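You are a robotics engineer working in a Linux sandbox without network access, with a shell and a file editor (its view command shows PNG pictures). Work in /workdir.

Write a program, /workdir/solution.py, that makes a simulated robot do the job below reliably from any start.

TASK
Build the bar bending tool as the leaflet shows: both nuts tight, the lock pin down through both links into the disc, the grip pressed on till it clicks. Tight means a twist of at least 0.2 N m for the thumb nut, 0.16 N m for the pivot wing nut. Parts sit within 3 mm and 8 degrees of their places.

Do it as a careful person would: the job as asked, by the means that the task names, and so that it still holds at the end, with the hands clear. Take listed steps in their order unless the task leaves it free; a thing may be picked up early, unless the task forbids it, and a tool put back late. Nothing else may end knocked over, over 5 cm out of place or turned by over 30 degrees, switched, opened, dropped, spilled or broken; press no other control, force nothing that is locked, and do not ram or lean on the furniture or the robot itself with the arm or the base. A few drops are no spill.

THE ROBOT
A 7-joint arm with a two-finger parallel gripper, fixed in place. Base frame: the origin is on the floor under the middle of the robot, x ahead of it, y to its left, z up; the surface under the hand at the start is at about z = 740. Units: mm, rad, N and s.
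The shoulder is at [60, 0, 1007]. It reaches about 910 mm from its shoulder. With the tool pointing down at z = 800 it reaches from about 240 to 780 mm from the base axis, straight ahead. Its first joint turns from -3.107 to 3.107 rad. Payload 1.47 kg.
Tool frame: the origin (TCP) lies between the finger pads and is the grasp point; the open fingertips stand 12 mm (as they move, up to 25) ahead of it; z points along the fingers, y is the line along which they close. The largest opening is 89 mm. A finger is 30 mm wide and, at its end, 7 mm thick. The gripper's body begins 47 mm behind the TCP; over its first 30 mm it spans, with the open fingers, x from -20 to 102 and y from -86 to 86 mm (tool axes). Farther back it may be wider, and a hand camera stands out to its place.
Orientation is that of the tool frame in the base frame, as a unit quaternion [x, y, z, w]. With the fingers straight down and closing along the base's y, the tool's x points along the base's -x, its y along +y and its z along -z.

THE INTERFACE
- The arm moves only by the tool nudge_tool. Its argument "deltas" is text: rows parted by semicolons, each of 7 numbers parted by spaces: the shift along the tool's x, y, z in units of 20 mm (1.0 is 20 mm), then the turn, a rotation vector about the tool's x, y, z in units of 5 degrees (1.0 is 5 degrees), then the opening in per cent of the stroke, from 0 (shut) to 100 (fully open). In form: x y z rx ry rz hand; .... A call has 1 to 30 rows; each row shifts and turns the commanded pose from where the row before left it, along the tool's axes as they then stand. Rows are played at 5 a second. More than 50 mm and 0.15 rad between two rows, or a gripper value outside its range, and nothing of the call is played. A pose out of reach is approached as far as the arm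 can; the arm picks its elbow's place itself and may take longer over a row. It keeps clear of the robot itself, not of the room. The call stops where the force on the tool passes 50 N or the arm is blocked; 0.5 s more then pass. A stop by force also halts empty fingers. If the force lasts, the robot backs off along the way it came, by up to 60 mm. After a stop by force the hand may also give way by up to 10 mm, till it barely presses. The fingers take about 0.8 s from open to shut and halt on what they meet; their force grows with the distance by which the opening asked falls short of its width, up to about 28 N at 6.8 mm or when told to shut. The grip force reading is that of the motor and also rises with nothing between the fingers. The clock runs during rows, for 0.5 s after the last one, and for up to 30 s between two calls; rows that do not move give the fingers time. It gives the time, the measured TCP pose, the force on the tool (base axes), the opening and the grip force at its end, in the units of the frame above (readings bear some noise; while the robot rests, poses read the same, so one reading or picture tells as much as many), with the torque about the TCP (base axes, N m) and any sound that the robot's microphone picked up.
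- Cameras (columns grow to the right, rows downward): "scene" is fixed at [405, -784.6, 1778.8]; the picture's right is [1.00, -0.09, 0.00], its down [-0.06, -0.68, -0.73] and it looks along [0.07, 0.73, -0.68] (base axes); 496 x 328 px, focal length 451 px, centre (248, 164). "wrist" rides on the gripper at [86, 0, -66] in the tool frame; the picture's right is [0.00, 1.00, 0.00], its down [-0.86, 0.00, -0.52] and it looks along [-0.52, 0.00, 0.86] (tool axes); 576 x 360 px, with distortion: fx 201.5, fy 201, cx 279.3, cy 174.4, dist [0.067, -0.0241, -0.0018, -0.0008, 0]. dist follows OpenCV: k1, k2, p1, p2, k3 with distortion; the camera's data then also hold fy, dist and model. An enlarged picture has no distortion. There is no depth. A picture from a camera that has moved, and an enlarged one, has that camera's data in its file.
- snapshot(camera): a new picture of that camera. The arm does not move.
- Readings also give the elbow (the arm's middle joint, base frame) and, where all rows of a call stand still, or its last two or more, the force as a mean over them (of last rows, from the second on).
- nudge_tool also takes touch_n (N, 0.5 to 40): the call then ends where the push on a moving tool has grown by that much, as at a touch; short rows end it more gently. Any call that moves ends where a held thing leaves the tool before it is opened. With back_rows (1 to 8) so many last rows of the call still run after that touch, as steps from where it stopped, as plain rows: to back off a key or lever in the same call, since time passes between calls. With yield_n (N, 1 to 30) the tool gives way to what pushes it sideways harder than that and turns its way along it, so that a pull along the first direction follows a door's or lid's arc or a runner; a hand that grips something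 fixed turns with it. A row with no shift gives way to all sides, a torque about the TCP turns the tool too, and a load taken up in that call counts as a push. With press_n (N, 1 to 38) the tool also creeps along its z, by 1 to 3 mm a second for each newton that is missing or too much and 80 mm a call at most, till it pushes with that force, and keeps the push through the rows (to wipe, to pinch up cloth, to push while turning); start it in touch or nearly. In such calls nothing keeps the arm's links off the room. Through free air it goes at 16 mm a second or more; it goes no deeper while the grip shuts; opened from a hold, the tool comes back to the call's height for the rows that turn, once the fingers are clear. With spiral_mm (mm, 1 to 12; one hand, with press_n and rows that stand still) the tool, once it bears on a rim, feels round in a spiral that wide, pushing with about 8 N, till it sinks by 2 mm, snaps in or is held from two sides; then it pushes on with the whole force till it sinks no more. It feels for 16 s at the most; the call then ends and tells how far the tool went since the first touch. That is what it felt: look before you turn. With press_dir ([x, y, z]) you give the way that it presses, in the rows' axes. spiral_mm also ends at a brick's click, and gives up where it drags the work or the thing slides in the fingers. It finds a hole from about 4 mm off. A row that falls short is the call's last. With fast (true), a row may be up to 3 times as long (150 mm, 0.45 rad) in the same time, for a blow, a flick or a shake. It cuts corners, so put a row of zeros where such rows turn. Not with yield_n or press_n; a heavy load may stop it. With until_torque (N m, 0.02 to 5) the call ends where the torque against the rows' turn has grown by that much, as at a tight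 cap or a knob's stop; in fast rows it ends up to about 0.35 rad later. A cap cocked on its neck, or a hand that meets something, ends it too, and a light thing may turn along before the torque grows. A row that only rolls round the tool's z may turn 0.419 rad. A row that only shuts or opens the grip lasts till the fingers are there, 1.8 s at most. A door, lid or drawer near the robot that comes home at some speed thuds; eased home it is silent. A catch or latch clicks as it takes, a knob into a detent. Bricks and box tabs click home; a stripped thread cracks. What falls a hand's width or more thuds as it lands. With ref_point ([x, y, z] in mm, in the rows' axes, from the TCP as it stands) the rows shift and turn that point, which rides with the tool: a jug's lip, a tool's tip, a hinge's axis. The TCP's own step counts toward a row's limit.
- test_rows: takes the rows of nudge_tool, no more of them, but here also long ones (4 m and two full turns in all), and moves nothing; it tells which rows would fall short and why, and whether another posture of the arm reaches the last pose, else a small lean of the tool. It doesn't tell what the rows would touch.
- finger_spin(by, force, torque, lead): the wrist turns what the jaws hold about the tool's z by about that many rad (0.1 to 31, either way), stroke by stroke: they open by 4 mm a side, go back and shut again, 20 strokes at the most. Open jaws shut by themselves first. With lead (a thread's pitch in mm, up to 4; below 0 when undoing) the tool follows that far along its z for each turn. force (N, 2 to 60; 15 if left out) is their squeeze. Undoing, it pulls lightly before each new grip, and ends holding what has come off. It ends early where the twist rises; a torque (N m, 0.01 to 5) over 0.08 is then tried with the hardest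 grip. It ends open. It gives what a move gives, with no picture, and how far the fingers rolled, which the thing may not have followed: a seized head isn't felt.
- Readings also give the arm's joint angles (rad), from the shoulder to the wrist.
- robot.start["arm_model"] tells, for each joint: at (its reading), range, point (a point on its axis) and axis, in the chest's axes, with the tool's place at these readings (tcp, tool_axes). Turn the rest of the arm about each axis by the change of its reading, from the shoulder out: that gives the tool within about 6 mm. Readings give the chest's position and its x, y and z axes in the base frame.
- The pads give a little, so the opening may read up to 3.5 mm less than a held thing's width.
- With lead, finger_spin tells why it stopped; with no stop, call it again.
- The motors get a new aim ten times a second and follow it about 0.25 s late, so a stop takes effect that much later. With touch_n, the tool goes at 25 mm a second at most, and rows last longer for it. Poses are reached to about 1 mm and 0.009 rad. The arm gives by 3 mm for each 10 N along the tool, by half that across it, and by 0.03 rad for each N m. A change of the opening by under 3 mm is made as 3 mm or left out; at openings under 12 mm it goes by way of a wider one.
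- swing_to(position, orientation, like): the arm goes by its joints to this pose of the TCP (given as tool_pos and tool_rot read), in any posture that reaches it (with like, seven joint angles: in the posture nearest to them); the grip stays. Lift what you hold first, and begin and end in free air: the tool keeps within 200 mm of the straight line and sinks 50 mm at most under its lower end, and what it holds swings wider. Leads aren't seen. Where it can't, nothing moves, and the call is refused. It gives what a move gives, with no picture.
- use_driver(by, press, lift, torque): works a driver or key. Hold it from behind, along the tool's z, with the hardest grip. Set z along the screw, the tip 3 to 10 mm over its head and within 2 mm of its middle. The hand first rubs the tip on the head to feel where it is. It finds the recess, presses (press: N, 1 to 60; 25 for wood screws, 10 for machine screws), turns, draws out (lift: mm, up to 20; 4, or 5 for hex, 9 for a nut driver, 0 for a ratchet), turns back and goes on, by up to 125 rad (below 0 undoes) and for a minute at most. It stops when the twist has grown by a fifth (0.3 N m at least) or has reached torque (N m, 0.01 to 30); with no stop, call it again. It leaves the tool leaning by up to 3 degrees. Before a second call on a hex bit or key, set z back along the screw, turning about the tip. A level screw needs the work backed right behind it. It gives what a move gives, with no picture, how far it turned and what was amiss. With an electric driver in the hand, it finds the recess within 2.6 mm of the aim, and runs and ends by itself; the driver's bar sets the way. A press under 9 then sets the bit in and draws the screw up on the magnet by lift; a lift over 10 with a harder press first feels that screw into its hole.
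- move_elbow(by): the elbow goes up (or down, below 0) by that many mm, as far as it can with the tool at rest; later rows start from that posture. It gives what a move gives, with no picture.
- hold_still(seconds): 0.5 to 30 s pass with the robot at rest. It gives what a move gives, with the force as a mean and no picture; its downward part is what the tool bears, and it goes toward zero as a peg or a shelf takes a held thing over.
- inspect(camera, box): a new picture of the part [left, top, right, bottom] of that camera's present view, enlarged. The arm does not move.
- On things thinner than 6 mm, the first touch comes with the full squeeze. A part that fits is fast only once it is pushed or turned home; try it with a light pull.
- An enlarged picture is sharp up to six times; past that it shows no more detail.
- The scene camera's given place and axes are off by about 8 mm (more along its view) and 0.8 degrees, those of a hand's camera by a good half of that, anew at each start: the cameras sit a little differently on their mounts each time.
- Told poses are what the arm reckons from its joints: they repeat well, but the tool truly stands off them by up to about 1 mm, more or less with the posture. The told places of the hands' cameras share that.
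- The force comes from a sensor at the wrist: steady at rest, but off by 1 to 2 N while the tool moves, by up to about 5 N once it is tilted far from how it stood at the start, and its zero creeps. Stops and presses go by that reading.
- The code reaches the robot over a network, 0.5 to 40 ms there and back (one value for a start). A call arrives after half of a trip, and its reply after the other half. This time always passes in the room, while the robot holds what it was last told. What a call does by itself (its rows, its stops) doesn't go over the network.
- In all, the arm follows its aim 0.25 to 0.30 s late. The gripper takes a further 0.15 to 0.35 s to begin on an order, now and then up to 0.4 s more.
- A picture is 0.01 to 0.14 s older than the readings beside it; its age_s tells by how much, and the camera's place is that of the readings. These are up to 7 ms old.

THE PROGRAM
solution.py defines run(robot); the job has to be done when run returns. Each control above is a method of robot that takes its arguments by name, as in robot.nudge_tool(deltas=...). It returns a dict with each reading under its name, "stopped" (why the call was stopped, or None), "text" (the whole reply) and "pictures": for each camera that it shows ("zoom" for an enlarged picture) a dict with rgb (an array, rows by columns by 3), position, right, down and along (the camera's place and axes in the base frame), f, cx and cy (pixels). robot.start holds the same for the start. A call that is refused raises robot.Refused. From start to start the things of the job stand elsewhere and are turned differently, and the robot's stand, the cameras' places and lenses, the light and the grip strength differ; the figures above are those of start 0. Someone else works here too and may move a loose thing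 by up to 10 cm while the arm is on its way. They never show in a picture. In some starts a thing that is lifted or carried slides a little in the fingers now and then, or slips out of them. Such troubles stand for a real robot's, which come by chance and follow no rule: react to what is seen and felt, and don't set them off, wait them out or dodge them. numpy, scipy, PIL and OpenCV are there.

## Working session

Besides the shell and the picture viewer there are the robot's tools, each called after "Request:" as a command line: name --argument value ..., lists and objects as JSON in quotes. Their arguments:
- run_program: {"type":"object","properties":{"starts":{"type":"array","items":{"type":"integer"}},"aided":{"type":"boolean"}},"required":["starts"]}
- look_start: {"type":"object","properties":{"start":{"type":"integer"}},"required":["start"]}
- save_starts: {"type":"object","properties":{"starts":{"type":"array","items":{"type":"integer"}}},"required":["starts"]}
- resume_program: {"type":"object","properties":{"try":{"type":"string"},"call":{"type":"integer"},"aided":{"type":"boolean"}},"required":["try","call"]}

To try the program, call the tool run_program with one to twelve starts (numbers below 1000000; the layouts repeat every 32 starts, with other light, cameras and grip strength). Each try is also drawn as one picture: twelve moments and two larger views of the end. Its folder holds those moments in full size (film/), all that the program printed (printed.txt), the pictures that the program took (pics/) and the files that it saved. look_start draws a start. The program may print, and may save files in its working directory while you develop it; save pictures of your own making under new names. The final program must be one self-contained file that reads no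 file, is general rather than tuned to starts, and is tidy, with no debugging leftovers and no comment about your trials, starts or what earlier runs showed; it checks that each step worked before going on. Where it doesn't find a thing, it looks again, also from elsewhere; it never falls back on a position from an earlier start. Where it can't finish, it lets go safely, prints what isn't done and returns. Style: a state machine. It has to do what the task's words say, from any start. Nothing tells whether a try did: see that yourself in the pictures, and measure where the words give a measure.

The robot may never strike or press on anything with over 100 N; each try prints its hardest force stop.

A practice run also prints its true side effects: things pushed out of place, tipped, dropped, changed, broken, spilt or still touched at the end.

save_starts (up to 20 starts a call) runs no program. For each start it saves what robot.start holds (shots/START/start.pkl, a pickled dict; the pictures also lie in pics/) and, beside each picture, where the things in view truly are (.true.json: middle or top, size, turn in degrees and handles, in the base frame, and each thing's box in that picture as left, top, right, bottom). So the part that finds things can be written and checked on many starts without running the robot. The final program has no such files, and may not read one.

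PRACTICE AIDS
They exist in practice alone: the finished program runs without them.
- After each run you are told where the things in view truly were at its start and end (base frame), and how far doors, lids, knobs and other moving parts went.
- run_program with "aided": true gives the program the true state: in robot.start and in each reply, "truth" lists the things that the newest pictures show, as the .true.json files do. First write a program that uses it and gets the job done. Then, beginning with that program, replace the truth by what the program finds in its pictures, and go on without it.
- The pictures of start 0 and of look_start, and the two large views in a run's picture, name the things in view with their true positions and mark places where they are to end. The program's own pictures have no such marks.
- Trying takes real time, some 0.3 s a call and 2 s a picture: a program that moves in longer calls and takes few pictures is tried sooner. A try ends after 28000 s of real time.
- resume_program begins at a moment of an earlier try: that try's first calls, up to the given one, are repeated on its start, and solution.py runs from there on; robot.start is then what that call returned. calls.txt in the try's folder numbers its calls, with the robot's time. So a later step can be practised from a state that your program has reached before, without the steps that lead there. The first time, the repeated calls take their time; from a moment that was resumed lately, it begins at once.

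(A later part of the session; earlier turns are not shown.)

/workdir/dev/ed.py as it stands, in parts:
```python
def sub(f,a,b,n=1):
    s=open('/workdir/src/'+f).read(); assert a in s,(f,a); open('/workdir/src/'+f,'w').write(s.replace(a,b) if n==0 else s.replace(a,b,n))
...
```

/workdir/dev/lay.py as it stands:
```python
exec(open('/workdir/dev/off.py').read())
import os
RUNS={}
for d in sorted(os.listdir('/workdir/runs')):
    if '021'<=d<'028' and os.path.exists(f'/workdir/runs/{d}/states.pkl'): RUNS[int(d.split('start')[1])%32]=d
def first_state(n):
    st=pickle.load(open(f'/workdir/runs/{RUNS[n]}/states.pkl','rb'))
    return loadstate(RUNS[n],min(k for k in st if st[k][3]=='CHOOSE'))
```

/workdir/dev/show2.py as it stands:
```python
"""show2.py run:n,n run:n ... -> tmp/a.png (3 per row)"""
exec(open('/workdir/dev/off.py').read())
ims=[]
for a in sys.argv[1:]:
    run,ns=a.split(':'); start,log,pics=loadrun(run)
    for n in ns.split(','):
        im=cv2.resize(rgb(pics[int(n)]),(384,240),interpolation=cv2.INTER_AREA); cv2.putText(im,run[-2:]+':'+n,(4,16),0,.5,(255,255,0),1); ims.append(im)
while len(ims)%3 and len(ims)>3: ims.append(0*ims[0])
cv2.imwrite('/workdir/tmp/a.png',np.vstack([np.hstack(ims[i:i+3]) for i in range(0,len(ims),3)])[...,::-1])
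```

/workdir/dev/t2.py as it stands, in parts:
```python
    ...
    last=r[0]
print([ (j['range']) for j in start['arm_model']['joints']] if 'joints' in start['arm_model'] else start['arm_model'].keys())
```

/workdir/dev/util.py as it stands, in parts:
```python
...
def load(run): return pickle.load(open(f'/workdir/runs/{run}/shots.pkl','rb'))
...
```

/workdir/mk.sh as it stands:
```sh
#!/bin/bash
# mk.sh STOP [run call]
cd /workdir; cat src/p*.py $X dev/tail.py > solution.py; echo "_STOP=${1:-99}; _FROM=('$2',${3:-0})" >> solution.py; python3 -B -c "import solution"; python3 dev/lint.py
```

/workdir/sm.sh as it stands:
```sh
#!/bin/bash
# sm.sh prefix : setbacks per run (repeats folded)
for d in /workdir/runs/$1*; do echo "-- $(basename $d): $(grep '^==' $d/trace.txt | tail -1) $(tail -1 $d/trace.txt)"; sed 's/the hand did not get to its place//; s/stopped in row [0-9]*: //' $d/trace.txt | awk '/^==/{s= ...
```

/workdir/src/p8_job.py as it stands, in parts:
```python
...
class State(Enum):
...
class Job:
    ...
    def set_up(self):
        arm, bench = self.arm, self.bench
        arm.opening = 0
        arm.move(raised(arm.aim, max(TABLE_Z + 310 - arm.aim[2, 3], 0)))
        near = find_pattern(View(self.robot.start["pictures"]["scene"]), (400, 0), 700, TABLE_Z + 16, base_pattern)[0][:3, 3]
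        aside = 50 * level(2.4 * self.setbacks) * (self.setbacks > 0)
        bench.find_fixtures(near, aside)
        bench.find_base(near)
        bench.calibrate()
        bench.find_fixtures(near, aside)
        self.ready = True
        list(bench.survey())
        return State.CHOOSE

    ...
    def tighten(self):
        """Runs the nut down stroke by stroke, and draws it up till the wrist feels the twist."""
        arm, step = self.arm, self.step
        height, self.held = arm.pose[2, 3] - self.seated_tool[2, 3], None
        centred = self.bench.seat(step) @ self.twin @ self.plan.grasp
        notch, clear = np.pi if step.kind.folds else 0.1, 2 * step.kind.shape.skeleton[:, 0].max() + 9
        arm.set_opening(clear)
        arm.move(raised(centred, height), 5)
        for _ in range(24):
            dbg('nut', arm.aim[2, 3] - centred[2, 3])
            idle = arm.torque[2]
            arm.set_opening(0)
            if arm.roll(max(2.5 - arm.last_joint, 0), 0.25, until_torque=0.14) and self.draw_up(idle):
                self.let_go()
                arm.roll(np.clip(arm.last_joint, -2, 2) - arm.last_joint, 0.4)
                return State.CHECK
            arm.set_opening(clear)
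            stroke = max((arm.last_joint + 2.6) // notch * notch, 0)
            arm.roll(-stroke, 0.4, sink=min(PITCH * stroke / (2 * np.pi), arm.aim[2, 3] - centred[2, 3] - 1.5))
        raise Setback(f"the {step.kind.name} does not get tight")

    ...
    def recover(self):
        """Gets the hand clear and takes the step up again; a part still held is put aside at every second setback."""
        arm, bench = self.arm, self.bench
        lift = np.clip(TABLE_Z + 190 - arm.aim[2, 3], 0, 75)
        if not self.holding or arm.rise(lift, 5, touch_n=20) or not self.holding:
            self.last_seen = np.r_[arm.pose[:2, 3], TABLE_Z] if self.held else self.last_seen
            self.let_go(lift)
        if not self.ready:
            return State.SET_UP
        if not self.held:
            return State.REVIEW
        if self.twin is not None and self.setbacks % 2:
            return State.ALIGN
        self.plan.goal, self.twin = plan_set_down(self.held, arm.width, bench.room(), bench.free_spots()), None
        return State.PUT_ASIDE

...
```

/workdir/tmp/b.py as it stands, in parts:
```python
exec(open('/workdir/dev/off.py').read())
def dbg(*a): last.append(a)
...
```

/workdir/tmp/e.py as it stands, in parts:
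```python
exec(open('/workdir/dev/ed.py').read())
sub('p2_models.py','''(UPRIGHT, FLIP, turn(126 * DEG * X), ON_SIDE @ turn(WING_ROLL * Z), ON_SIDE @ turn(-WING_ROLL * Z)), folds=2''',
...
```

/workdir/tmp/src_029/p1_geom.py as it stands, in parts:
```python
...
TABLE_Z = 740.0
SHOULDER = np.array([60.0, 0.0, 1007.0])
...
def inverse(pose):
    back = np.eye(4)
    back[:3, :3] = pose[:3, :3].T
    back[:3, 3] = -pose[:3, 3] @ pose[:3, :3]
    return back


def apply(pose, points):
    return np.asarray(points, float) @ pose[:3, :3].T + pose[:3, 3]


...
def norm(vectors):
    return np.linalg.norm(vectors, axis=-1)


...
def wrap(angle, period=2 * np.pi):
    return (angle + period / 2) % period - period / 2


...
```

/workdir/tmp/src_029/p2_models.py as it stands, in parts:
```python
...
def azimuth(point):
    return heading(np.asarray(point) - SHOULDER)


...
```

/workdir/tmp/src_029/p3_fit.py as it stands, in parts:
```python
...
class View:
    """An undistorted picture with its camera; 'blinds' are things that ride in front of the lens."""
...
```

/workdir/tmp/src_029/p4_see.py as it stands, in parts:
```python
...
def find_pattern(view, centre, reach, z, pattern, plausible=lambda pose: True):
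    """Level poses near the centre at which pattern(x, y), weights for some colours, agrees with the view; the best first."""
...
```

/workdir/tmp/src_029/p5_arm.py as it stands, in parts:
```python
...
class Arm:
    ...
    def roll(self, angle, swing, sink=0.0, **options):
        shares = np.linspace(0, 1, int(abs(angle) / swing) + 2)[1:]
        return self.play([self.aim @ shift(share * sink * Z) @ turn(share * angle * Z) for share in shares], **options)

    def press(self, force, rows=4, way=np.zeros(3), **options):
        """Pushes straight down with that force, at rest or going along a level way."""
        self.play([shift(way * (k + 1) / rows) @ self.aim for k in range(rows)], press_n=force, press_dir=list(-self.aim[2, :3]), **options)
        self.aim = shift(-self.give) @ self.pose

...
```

```bash
cd /workdir && ./sm.sh 031 14; for r in 32 44; do grep -h "^locate\|^calib" runs/031_start$r/trace.txt | tr '\n' ';'; echo; done; python3 dev/show2.py 031_start32:1,2,3 031_start44:1,2,3
```

```text
-- 031_start32: == FINISH 0 square former @36 real 31.98 cpu 3.85 pics 0
   0 @0 SET_UP  (out of reach) @4 @7 @10 @13 @16 @19 @22 @25 @28 @31 @34
-- 031_start35: == FINISH 20 @567 real 1380.38 cpu 62.78 pics 172
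-- 031_start36: == FINISH 20 @659 real 1762.12 cpu 109.71 pics 198
   4 @210 CHOOSE a second look does not show the plain stop pin
-- 031_start37: == FINISH 20 @592 real 1548.98 cpu 69.83 pics 175
-- 031_start38: == FINISH 20 @705 real 1702.69 cpu 132.41 pics 239
   4 @230 ALIGN  (the held thing left the tool) @429
-- 031_start41: == FINISH 20 @656 real 1672.83 cpu 96.98 pics 187
   5 @217 CHOOSE a second look does not show the plain stop pin
   9 @295 TAKE the large former is not where it was
-- 031_start42: == FINISH 20 @634 real 1535.05 cpu 94.43 pics 190
   9 @291 TAKE the large former is not where it was
-- 031_start44: == FINISH 0 square former @59 real 44.31 cpu 3.91 pics 0
   0 @0 SET_UP  (out of reach) @5 @10 @15 @20 @25 @30 @35 @40 @45 @50 @55
-- 031_start47: == FINISH 20 @662 real 1794.41 cpu 96.35 pics 190
   0 @70 TAKE the square former is not where it was
-- 031_start48: == FINISH 20 @631 real 1580.81 cpu 94.10 pics 211
   0 @70 TAKE the square former is not where it was
   5 @219 ALIGN  (the held thing left the tool)
-- 031_start49: == FINISH 20 @570 real 1414.73 cpu 78.54 pics 177
-- 031_start50: == FINISH 20 @606 real 1764.97 cpu 87.81 pics 188
   16 @441 TAKE the thrust washer is not where it was

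Traceback (most recent call last):
  File "/workdir/dev/show2.py", line 7, in <module>
    im=cv2.resize(rgb(pics[int(n)]),(384,240),interpolation=cv2.INTER_AREA); cv2.putText(im,run[-2:]+':'+n,(4,16),0,.5,(255,255,0),1); ims.append(im)
                      ~~~~^^^^^^^^
IndexError: list index out of range
```

View /workdir/tmp/a.png

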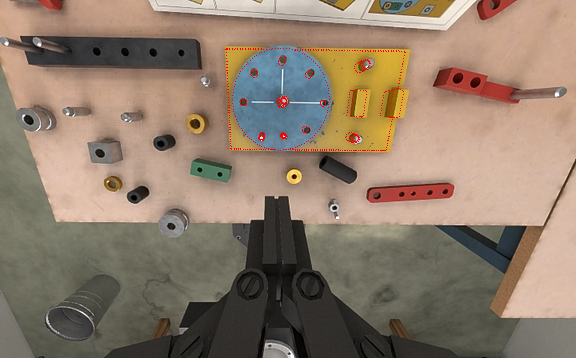

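```bash
cd /workdir && for r in 32 44; do head -9 runs/031_start$r/trace.txt | cut -c1-420; done; cat > tmp/j.py <<'E'
import pickle,glob,numpy as np
for d in sorted(glob.glob('/workdir/runs/03[01]*')):
    s,log=pickle.load(open(d+'/log.pkl','rb')); print(d[-7:],s['tool_pos'],s['tool_rot'],s['joint angles'],s['chest position'][2])
    if d[-2:] in('32','44'):
        for n,k,r in log[:7]: print('     ',n,r['tool_pos'],r['joint angles'],r['elbow'])
E
python3 tmp/j.py | sed 's/, /,/g'
```

```text
== SET_UP 0 square former @0
   1 t1.8 nudge_ n1  p[429.3,-22.0,1088.5] F[0.0,0.0,0.0] T[0.01,0.0,0.0] w0.0/23.1 j7 -2.618 
   2 t3.5 move_e n1 {by: 150} p[429.3,-21.5,1088.6] F[-0.1,0.0,0.0] T[0.0,-0.02,0.01] w0.0/22.7 j7 -2.99 out of reach,approached as far as the arm can: row 1
   3 t7.3 nudge_ n30  p[453.6,91.9,1076.4] F[-0.1,0.0,-0.2] T[0.02,-0.01,-0.01] w0.0/22.9 j7 -3.06 out of reach,approached as far as the arm can: row 12 (row 12: joint 7 at its end (1 is at the shoulder); short by 10.0 mm and 0.105 rad)
!! SET_UP the hand did not get to its place (out of reach)
== RECOVER 0 square former @3
   4 t9.1 nudge_ n2  p[453.5,92.1,1075.4] F[-0.2,0.0,-0.2] T[0.01,-0.05,0.0] w0.0/22.6 j7 -3.061 
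== SET_UP 0 square former @4
   5 t9.8 nudge_ n1  p[453.5,92.1,1075.4] F[-0.2,-0.1,-0.3] T[0.02,-0.05,0.0] w0.0/22.5 j7 -3.061 
== SET_UP 0 square former @0
   1 t1.1 nudge_ n3  p[462.0,15.8,1050.1] F[0.1,0.1,-0.2] T[0.0,0.02,0.0] w0.0/16.4 j7 2.424 
   2 t3.0 move_e n1 {by: 150} p[462.4,15.7,1049.8] F[0.0,-0.1,-0.1] T[0.03,-0.01,0.0] w0.0/21.0 j7 2.969 out of reach,approached as far as the arm can: row 1
   3 t5.4 nudge_ n30  p[506.8,-9.8,1048.4] F[0.1,0.1,-0.3] T[-0.02,0.02,-0.02] w0.0/20.7 j7 3.061 out of reach,approached as far as the arm can: row 9 (row 9: joint 7 at its end (1 is at the shoulder); short by 4.0 mm and 0.07 rad)
   4 t6.2 move_e n1 {by: 150} p[506.4,-9.5,1050.3] F[0.0,-0.1,-0.2] T[0.02,-0.01,0.0] w0.0/20.6 j7 3.061 out of reach,approached as far as the arm can: row 1
!! SET_UP the hand did not get to its place (out of reach)
== RECOVER 0 square former @4
   5 t7.2 nudge_ n2  p[506.3,-9.5,1050.4] F[0.0,0.0,0.0] T[0.02,0.0,0.0] w0.0/20.7 j7 3.061 
== SET_UP 0 square former @5
start33 [440.7,301.8,1048.1] [0.0,1.0,0.0,0.0] [0.63,0.021,0.04,1.784,-0.002,1.337,-2.471] 1007.0
start34 [436.7,291.4,1030.7] [0.0,1.0,0.0,0.001] [0.654,-0.01,0.003,1.869,0.0,1.279,-2.484] 1007.0
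start39 [18.9,502.9,1052.3] [0.0,1.0,0.0,0.0] [1.648,0.086,0.005,1.695,0.0,1.361,-1.489] 1007.0
start40 [412.3,101.4,1031.7] [0.0,1.0,0.001,0.0] [1.211,-0.553,-0.744,2.215,-0.37,1.368,-2.515] 1006.9
start43 [424.7,285.6,1041.3] [-0.001,1.0,0.0,0.0] [0.656,-0.056,0.009,1.888,0.0,1.307,-2.478] 1007.1
start45 [456.3,-77.2,997.8] [-0.001,1.0,0.0,-0.001] [-1.712,-0.88,1.126,2.14,0.77,1.508,2.295] 1007.2
start46 [104.0,340.8,1033.7] [0.0,1.0,0.0,0.0] [1.431,-0.461,0.009,2.29,0.003,1.314,-1.703] 1007.3
start48 [432.1,-184.1,998.6] [0.0,1.0,0.0,0.0] [-0.815,-0.213,0.328,2.162,0.075,1.182,2.62] 1007.2
start32 [429.4,-21.9,1088.6] [-0.002,1.0,0.001,-0.001] [1.319,-0.796,-0.899,2.009,-0.595,1.677,-2.618] 1007.1
      nudge_tool [429.3,-22.0,1088.5] [1.319,-0.794,-0.899,2.009,-0.595,1.679,-2.618] [54.2,-190.9,1236.1]
      move_elbow [429.3,-21.5,1088.6] [0.628,-0.44,-0.536,2.047,-0.22,1.482,-2.99] [8.1,-71.1,1291.1]
      nudge_tool [453.6,91.9,1076.4] [2.768,-1.843,-0.307,1.977,-1.548,2.716,-3.06] [340.9,-92.8,976.1]
      nudge_tool [453.5,92.1,1075.4] [2.766,-1.847,-0.309,1.979,-1.55,2.714,-3.061] [341.1,-94.0,975.0]
      nudge_tool [453.5,92.1,1075.4] [2.766,-1.847,-0.309,1.979,-1.548,2.714,-3.061] [341.0,-93.0,975.0]
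      nudge_tool [453.5,92.1,1075.4] [2.766,-1.847,-0.309,1.979,-1.548,2.714,-3.061] [341.0,-93.0,975.0]
      nudge_tool [453.5,92.1,1075.4] [2.766,-1.847,-0.309,1.979,-1.548,2.714,-3.061] [341.0,-93.0,975.0]
start35 [371.7,-122.4,1088.1] [-0.001,1.0,0.001,-0.001] [-1.602,-0.826,0.773,2.108,0.543,1.677,2.185] 1006.9
start36 [390.8,22.3,1070.9] [-0.001,1.0,-0.003,-0.002] [1.29,-0.853,-0.782,2.168,-0.564,1.649,-2.478] 1007.0
start37 [437.6,20.2,986.4] [0.0,1.0,0.0,0.0] [1.419,-0.834,-1.052,2.255,-0.707,1.429,-2.47] 1007.2
start38 [235.5,409.9,1026.0] [-0.001,1.0,0.002,0.001] [1.129,-0.113,0.035,1.997,0.003,1.255,-1.979] 1007.0
start41 [302.7,-284.2,1062.1] [-0.001,1.0,-0.001,0.0] [-0.864,-0.358,0.0,2.126,-0.002,1.374,2.276] 1006.8
start42 [461.5,33.6,1045.6] [0.001,1.0,0.0,0.0] [1.538,-0.757,-1.051,2.037,-0.639,1.548,-2.491] 1007.1
start44 [462.6,16.0,996.7] [-0.001,1.0,0.0,-0.001] [1.529,1.098,-2.039,2.121,0.925,1.677,2.398] 1007.0
      nudge_tool [462.0,15.8,1050.1] [1.506,1.04,-2.115,1.997,0.855,1.768,2.424] [120.0,236.0,1179.0]
      move_elbow [462.4,15.7,1049.8] [2.342,0.36,-2.431,2.068,0.237,1.356,2.969] [39.1,71.1,1295.0]
      nudge_tool [506.8,-9.8,1048.4] [0.82,1.744,-2.522,1.932,1.536,2.433,3.061] [284.1,196.0,999.2]
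      move_elbow [506.4,-9.5,1050.3] [0.822,1.737,-2.522,1.929,1.532,2.435,3.061] [284.0,195.8,1001.1]
      nudge_tool [506.3,-9.5,1050.4] [0.822,1.737,-2.522,1.929,1.532,2.435,3.061] [284.0,195.8,1001.1]
      nudge_tool [506.3,-9.5,1050.4] [0.822,1.737,-2.522,1.929,1.532,2.435,3.061] [284.0,195.8,1001.1]
      move_elbow [506.3,-9.5,1050.4] [0.822,1.737,-2.522,1.929,1.532,2.435,3.061] [284.0,195.8,1001.1]
start47 [433.9,-311.2,1055.5] [0.0,1.0,0.0,0.001] [-0.646,0.023,-0.049,1.761,0.002,1.356,2.447] 1007.1
start48 [432.1,-184.1,998.6] [0.0,1.0,0.0,0.0] [-0.815,-0.213,0.328,2.162,0.075,1.182,2.62] 1007.2
start49 [29.9,405.7,994.8] [0.0,1.0,0.0,0.0] [1.632,-0.227,0.01,2.199,0.003,1.169,-1.499] 1007.0
start50 [484.1,47.0,1005.4] [-0.001,1.0,-0.001,0.001] [1.567,-0.623,-1.183,2.073,-0.585,1.372,-2.548] 1007.1
```

Request:
save_starts --starts '[64,65,66,67,68,69,70,71,72,73,74,75,76,77,78,79,80,81,82,83]'

```text
shots/64: start.pkl, pics/000_scene.true.json, pics/000_wrist.true.json
shots/65: start.pkl, pics/000_scene.true.json, pics/000_wrist.true.json
shots/66: start.pkl, pics/000_scene.true.json, pics/000_wrist.true.json
shots/67: start.pkl, pics/000_scene.true.json, pics/000_wrist.true.json
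shots/68: start.pkl, pics/000_scene.true.json, pics/000_wrist.true.json
shots/69: start.pkl, pics/000_scene.true.json, pics/000_wrist.true.json
shots/70: start.pkl, pics/000_scene.true.json, pics/000_wrist.true.json
shots/71: start.pkl, pics/000_scene.true.json, pics/000_wrist.true.json
shots/72: start.pkl, pics/000_scene.true.json, pics/000_wrist.true.json
shots/73: start.pkl, pics/000_scene.true.json, pics/000_wrist.true.json
shots/74: start.pkl, pics/000_scene.true.json, pics/000_wrist.true.json
shots/75: start.pkl, pics/000_scene.true.json, pics/000_wrist.true.json
shots/76: start.pkl, pics/000_scene.true.json, pics/000_wrist.true.json
shots/77: start.pkl, pics/000_scene.true.json, pics/000_wrist.true.json
shots/78: start.pkl, pics/000_scene.true.json, pics/000_wrist.true.json
shots/79: start.pkl, pics/000_scene.true.json, pics/000_wrist.true.json
shots/80: start.pkl, pics/000_scene.true.json, pics/000_wrist.true.json
shots/81: start.pkl, pics/000_scene.true.json, pics/000_wrist.true.json
shots/82: start.pkl, pics/000_scene.true.json, pics/000_wrist.true.json
shots/83: start.pkl, pics/000_scene.true.json, pics/000_wrist.true.json
```

```bash
cd /workdir && ls shots | tr '\n' ' '; grep -l swing_ runs/*/calls.txt | head; cat src/p1_geom.py | head -60
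```

```text
0 1 10 11 2 3 4 5 6 64 65 66 67 68 69 7 70 71 72 73 74 75 76 77 78 79 8 80 81 82 83 9 """Builds the bar bending tool of the leaflet. Lengths are in mm, angles in rad, poses are 4 x 4 matrices."""
from dataclasses import dataclass, replace
from enum import Enum, auto
from functools import cached_property, lru_cache
from itertools import combinations, islice, product, takewhile

import cv2
import numpy as np
from scipy.spatial.transform import Rotation

DEG = np.pi / 180
TABLE_Z = 740.0
SHOULDER = np.array([60.0, 0.0, 1007.0])
X, Y, Z = np.eye(3)


# ---------------------------------------------------------------- poses

def shift(x, y=None, z=None):
    pose = np.eye(4)
    pose[:3, 3] = x if y is None else (x, y, z)
    return pose


def turn(rotvec):
    pose = np.eye(4)
    pose[:3, :3] = cv2.Rodrigues(np.asarray(rotvec, float))[0]
    return pose


def frame(origin, y_axis, z_axis):
    pose = shift(origin)
    pose[:3, :3] = np.column_stack([np.cross(y_axis, z_axis), y_axis, z_axis])
    return pose


def inverse(pose):
    back = np.eye(4)
    back[:3, :3] = pose[:3, :3].T
    back[:3, 3] = -pose[:3, 3] @ pose[:3, :3]
    return back


def apply(pose, points):
    return np.asarray(points, float) @ pose[:3, :3].T + pose[:3, 3]


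def about(point, rotvec):
    return shift(point) @ turn(rotvec) @ shift(-np.asarray(point))


def raised(pose, height):
    return shift(0, 0, height) @ pose


def rotvec_of(pose):
    return Rotation.from_matrix(pose[:3, :3]).as_rotvec()


def norm(vectors):
```

```bash
cd /workdir && cat > tmp/j.py <<'E'
exec(open('/workdir/dev/lay.py').read())
rows=[]
S={int(d.split('/')[-1]):pickle.load(open(d+'/start.pkl','rb')) for d in glob.glob('/workdir/shots/*')}
for d in glob.glob('/workdir/runs/0[23]*'):
    if os.path.exists(d+'/log.pkl') and d.split('/')[-1]>='021': S.setdefault(int(d.split('start')[1]),pickle.load(open(d+'/log.pkl','rb'))[0])
B={n:first_state(n).bench for n in RUNS}
for n,s in sorted(S.items()):
    b=B[n%32]; p=np.array(s['tool_pos']); q=s['joint angles']
    near=find_pattern(View(s["pictures"]["scene"]), (400, 0), 700, TABLE_Z + 16, base_pattern)
    rows.append([n,norm((p-SHOULDER)[:2]),p[2],apply(inverse(b.leaflet.pose),p)[1],apply(inverse(b.leaflet.pose),SHOULDER)[1],abs(q[2]),abs(q[4]),q[3],q[5],abs(q[6]),norm((near[0]-b.base.pose)[:2,3]) if near else 999,azimuth(p),abs(wrap(azimuth(p)-azimuth(b.base.pose[:3,3])))])
R=np.array(rows); print(len(R)); print('n r z y_leaf y_sh j3 j5 j4 j6 j7 near az daz'); print(R.min(0)); print(R.max(0)); print(R[R[:,5]>1.4])
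# posture during runs
for d in sorted(glob.glob('/workdir/runs/03*')):
    q=np.array([r['joint angles'] for _,_,r in pickle.load(open(d+'/log.pkl','rb'))[1] if not isinstance(r,str) and 'joint angles' in r]); print(d[-2:],abs(q).max(0)[[0,2,4,6]],end=' ')
E
python3 tmp/j.py
```

```text
Traceback (most recent call last):
  File "/workdir/tmp/j.py", line 8, in <module>
    b=B[n%32]; p=np.array(s['tool_pos']); q=s['joint angles']
      ~^^^^^^
KeyError: 18
```

```bash
cd /workdir && sed -i "s/'021'<=d<'028'/'021'<=d<'029'/" dev/lay.py && python3 tmp/j.py
```

```text
60
n r z y_leaf y_sh j3 j5 j4 j6 j7 near az daz
[   0.    322.48  986.4  -420.99 -725.5     0.      0.      1.61    1.17    1.28    3.57   -1.5     0.01]
[  83.    512.44 1090.3   -68.96 -528.41    2.04    0.93    2.29    1.68    2.7    33.72    1.87    1.09]
[[  44.    402.92  996.7  -268.69 -671.56    2.04    0.93    2.12    1.68    2.4    11.34    0.04    0.15]]
33 [1.24 0.78 1.85 2.58] 34 [2.25 1.94 1.87 2.75] 39 [2.47 2.35 1.7  2.72] 40 [1.61 1.16 1.8  2.74] 43 [0.94 0.82 1.79 2.53] 45 [1.72 2.44 1.83 2.76] 46 [1.43 0.66 1.75 2.65] 48 [0.81 0.45 0.19 2.62] 32 [2.77 0.9  1.55 3.06] 35 [2.89 2.67 1.71 2.68] 36 [1.65 1.67 1.86 2.88] 37 [1.42 0.97 1.72 2.97] 38 [3.06 2.88 1.96 2.55] 41 [1.59 2.26 1.89 2.64] 42 [1.54 1.04 1.87 3.05] 44 [2.34 2.52 1.54 3.06] 47 [2.07 1.36 1.62 2.67] 48 [0.98 1.15 1.87 2.62] 49 [2.23 1.95 1.54 2.55] 50 [1.56 1.12 1.81 2.82] 
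```

```bash
cd /workdir && cat > tmp/j.py <<'E'
exec(open('/workdir/dev/off.py').read())
for d in sorted(glob.glob('/workdir/runs/03*')+glob.glob('/workdir/runs/02[6-8]*')):
    s,log=pickle.load(open(d+'/log.pkl','rb'))
    R=[(i+1,n,r) for i,(n,_,r) in enumerate(log) if not isinstance(r,str) and 'joint angles' in r][3:]
    if len(R)<100: continue
    low=min(R,key=lambda x:x[2]['elbow'][2]); oor=[(i,r['text'].split('out of reach')[1].split('(')[1][:38]) for i,n,r in R if n=='nudge_tool' and 'out of reach' in r['text']]
    fl=[i for i,n,r in R if abs(r['joint angles'][2])>2]
    print(d[-11:].replace('_start','/'),'elb',low[2]['elbow'][2],'moves',sum(n=='move_elbow' for _,n,_ in R),'flipped',len(fl),oor[:3])
print([j['range'] for j in s['arm_model']['joints']] if isinstance(s['arm_model'],dict) and 'joints' in s['arm_model'] else str(s['arm_model'])[:300])
E
python3 tmp/j.py | sed "s/'//g"
```

```text
026/10 elb 1064.0 moves 8 flipped 0 []
026/11 elb 1087.0 moves 8 flipped 0 []
026/14 elb 1042.0 moves 9 flipped 35 []
026/15 elb 1088.3 moves 9 flipped 0 []
026/16 elb 1008.0 moves 4 flipped 0 []
026/17 elb 1014.0 moves 7 flipped 112 []
/026/4 elb 1064.0 moves 10 flipped 0 []
/026/6 elb 1014.9 moves 6 flipped 0 []
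/027/0 elb 1062.0 moves 9 flipped 13 []
027/10 elb 1087.9 moves 10 flipped 19 []
027/16 elb 1080.0 moves 2 flipped 0 []
/027/3 elb 1095.1 moves 9 flipped 0 []
/027/4 elb 1073.9 moves 9 flipped 0 []
/027/5 elb 1071.1 moves 3 flipped 0 []
/027/6 elb 1013.1 moves 8 flipped 0 []
/027/7 elb 1050.1 moves 34 flipped 303 []
028/12 elb 1056.0 moves 7 flipped 0 []
028/13 elb 1074.9 moves 36 flipped 0 []
028/16 elb 1110.0 moves 7 flipped 0 []
028/18 elb 1092.0 moves 9 flipped 0 []
028/19 elb 1066.9 moves 7 flipped 0 []
028/20 elb 1073.0 moves 4 flipped 0 []
/028/7 elb 1048.1 moves 5 flipped 0 [(456, row 4: the arm is stretched; short by ), (457, row 3: the arm is stretched; short by ), (459, row 2: the arm is stretched; short by )]
/028/9 elb 1052.7 moves 6 flipped 0 []
030/33 elb 1057.0 moves 4 flipped 0 []
030/34 elb 1054.8 moves 3 flipped 0 []
030/39 elb 1045.0 moves 11 flipped 12 []
030/40 elb 1066.9 moves 4 flipped 0 []
030/43 elb 1087.3 moves 7 flipped 0 []
030/45 elb 1078.1 moves 6 flipped 6 []
030/46 elb 1040.0 moves 2 flipped 0 []
031/35 elb 1066.1 moves 12 flipped 9 []
031/36 elb 1083.9 moves 9 flipped 0 []
031/37 elb 1069.0 moves 2 flipped 0 []
031/38 elb 1011.9 moves 13 flipped 15 []
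031/41 elb 1043.9 moves 13 flipped 7 []
031/42 elb 1085.2 moves 6 flipped 0 []
031/47 elb 1082.0 moves 11 flipped 0 []
031/48 elb 1058.0 moves 5 flipped 0 []
031/49 elb 1161.9 moves 4 flipped 0 []
031/50 elb 1077.0 moves 5 flipped 0 []
{at: [1.56783, -0.62238, -1.18281, 2.07345, -0.58469, 1.37131, -2.54888], range: [[-3.05433, 3.05433], [-2.02458, 2.05949], [-3.05433, 3.05433], [-0.05236, 3.15905], [-3.05433, 3.05433], [-1.65806, 3.10669], [-3.05433, 3.05433]], point: [[60.0, 0.0, 0.0], [60.0, 0.0, 0.0], [59.5, -170.8, 238.1
```

```bash
cd /workdir && python3 - <<'E'
exec(open('dev/ed.py').read())
sub('p5_arm.py','''    def press(self, force''','''    def unwind(self, most):
        """Rolls the wrist back till it is at most that far from the middle of its range."""
        if abs(self.last_joint) > most:
            self.roll(np.clip(self.last_joint, -most, most) - self.last_joint, 0.3)

    def press(self, force''')
sub('p8_job.py','arm.roll(np.clip(arm.last_joint, -2, 2) - arm.last_joint, 0.4)','arm.unwind(2)')
sub('p8_job.py','''        near = find_pattern(View(''','''        arm.unwind(1)
        near = find_pattern(View(''')
sub('p8_job.py','''        if not self.ready:
            return State.SET_UP''','''        arm.unwind(2.7)
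        if not self.ready:
            return State.SET_UP''')
E
grep -n "unwind" src/*.py | wc -l; ./ev.sh 031_start36 205 225 80; ./ev.sh 031_start41 215 235 80;  ./ev.sh 031_start41 290 305 80; ./ev.sh 031_start42 288 302 80; ./ev.sh 031_start50 438 452 80
```

```text
4
p72 tight -0.01 [0.2 0.2 0.26 0.29 0.34];CHECK@209;p73 check 0.70 [ 0.19 0.2 -0.09] 0.00
CHOOSE@210;p74 seen [579 404 771] [plain stop pin/1/0 0.37];p74 second 0.05;p74 !! CHOOSE a second look does not show the plain stop pin
RECOVER@212;REVIEW@213
CHOOSE@215;p76 seen [582 445 771] [plain stop pin/1/0 0.78];p76 second 0.78;p76 plan True 0.01 [ 0 0 50.11] [ 0 0 -1];TAKE@217;p77 hover 0.82 [0.33 0.24 0 ];p78 in hand first 0.59;p78 in hand 0.59 [0.13 0.37 0.06] [ 0.08 -0.39 0 ];ALIGN@224;
CHECK@216;p75 check 0.89 [-0.09 0.08 0.32] 0.00
CHOOSE@217;p76 seen [583 158 771] [plain stop pin/1/0 0.34];p76 second 0.02;p76 !! CHOOSE a second look does not show the plain stop pin
RECOVER@219;REVIEW@220
CHOOSE@222;p78 seen [585 196 771] [plain stop pin/1/0 0.82];p78 second 0.82;p78 plan True 0.67 [ 0 0 50.11] [ 0 0 -1];TAKE@224;p79 hover 0.88 [ 0.29 -0.34 0 ];p80 in hand 0.67 [-0.45 -0.01 -0.05] [0.21 0.25 0 ];ALIGN@230;p81 in hand 0.64 [-0.33 0.15 0.36] [ 0.03 -0.04 -0 ];INSERT@235;
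CHECK@290;p101 check 0.86 [ 0.03 -0.34 -0.16] -0.11
CHOOSE@293;p103 seen [716 144 752] [large former/1/0 0.76];p103 made out large former 0.69 [715.93 144.08 752.45] [-0 -0 1];p103 second 0.69;p103 plan True 0.55 [ 0 0 -1.89] [-0 0 1];TAKE@295;p104 hover 0.06 [-0.66 -0.9 0 ];p104 !! TAKE the large former is not where it was
RECOVER@298;REVIEW@299;SEARCH@301;p107 seen [734 96 752] [large former/1/0 0.75]
CHOOSE@304;
CHOOSE@289;p100 seen [275 400 752] [large former/1/0 0.74];p100 made out large former 0.66 [274.9 399.81 751.53] [0 0 1];p100 second 0.66;p100 plan True 0.57 [ 0 0 -1.89] [-0 0 1];TAKE@291;p101 hover 0.04 [-0.06 -0.22 0 ];p101 !! TAKE the large former is not where it was
RECOVER@293;REVIEW@294;SEARCH@296;p104 seen [207 450 752] [large former/1/0 0.76]
CHOOSE@299;p105 seen [207 450 752] [large former/1/0 0.77];p105 made out large former 0.69 [207.28 450.07 752 ] [-0.01 0.01 1 ];p105 second 0.69;p105 plan True 0.64 [ 0 0 -1.89] [-0 0 1];TAKE@301;
CHOOSE@439;p152 seen [478 430 744] [thrust washer/1/0 0.74, thumb nut/1/0 0.39, thumb nut/1;p152 second 0.74;p152 plan True 1.33 [ 0 0 25.76] [ 0 0 -1];TAKE@441;p153 hover 0.10 [ 0.64 -0.74 0 ];p153 !! TAKE the thrust washer is not where it was
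RECOVER@443;REVIEW@444;SEARCH@446;p156 seen [536 381 744] [thrust washer/1/0 0.77]
CHOOSE@449;p157 seen [536 381 744] [thrust washer/1/0 0.78];p157 made out thrust washer 0.73 [536.33 381.35 743.61] [ 0.02 -0.01 1 ];p157 second 0.73;p157 plan True 1.55 [ 0 0 26.51] [ 0 0 -1];TAKE@451;
```

```bash
cd /workdir && ./mk.sh
```

```text
(no output)
```

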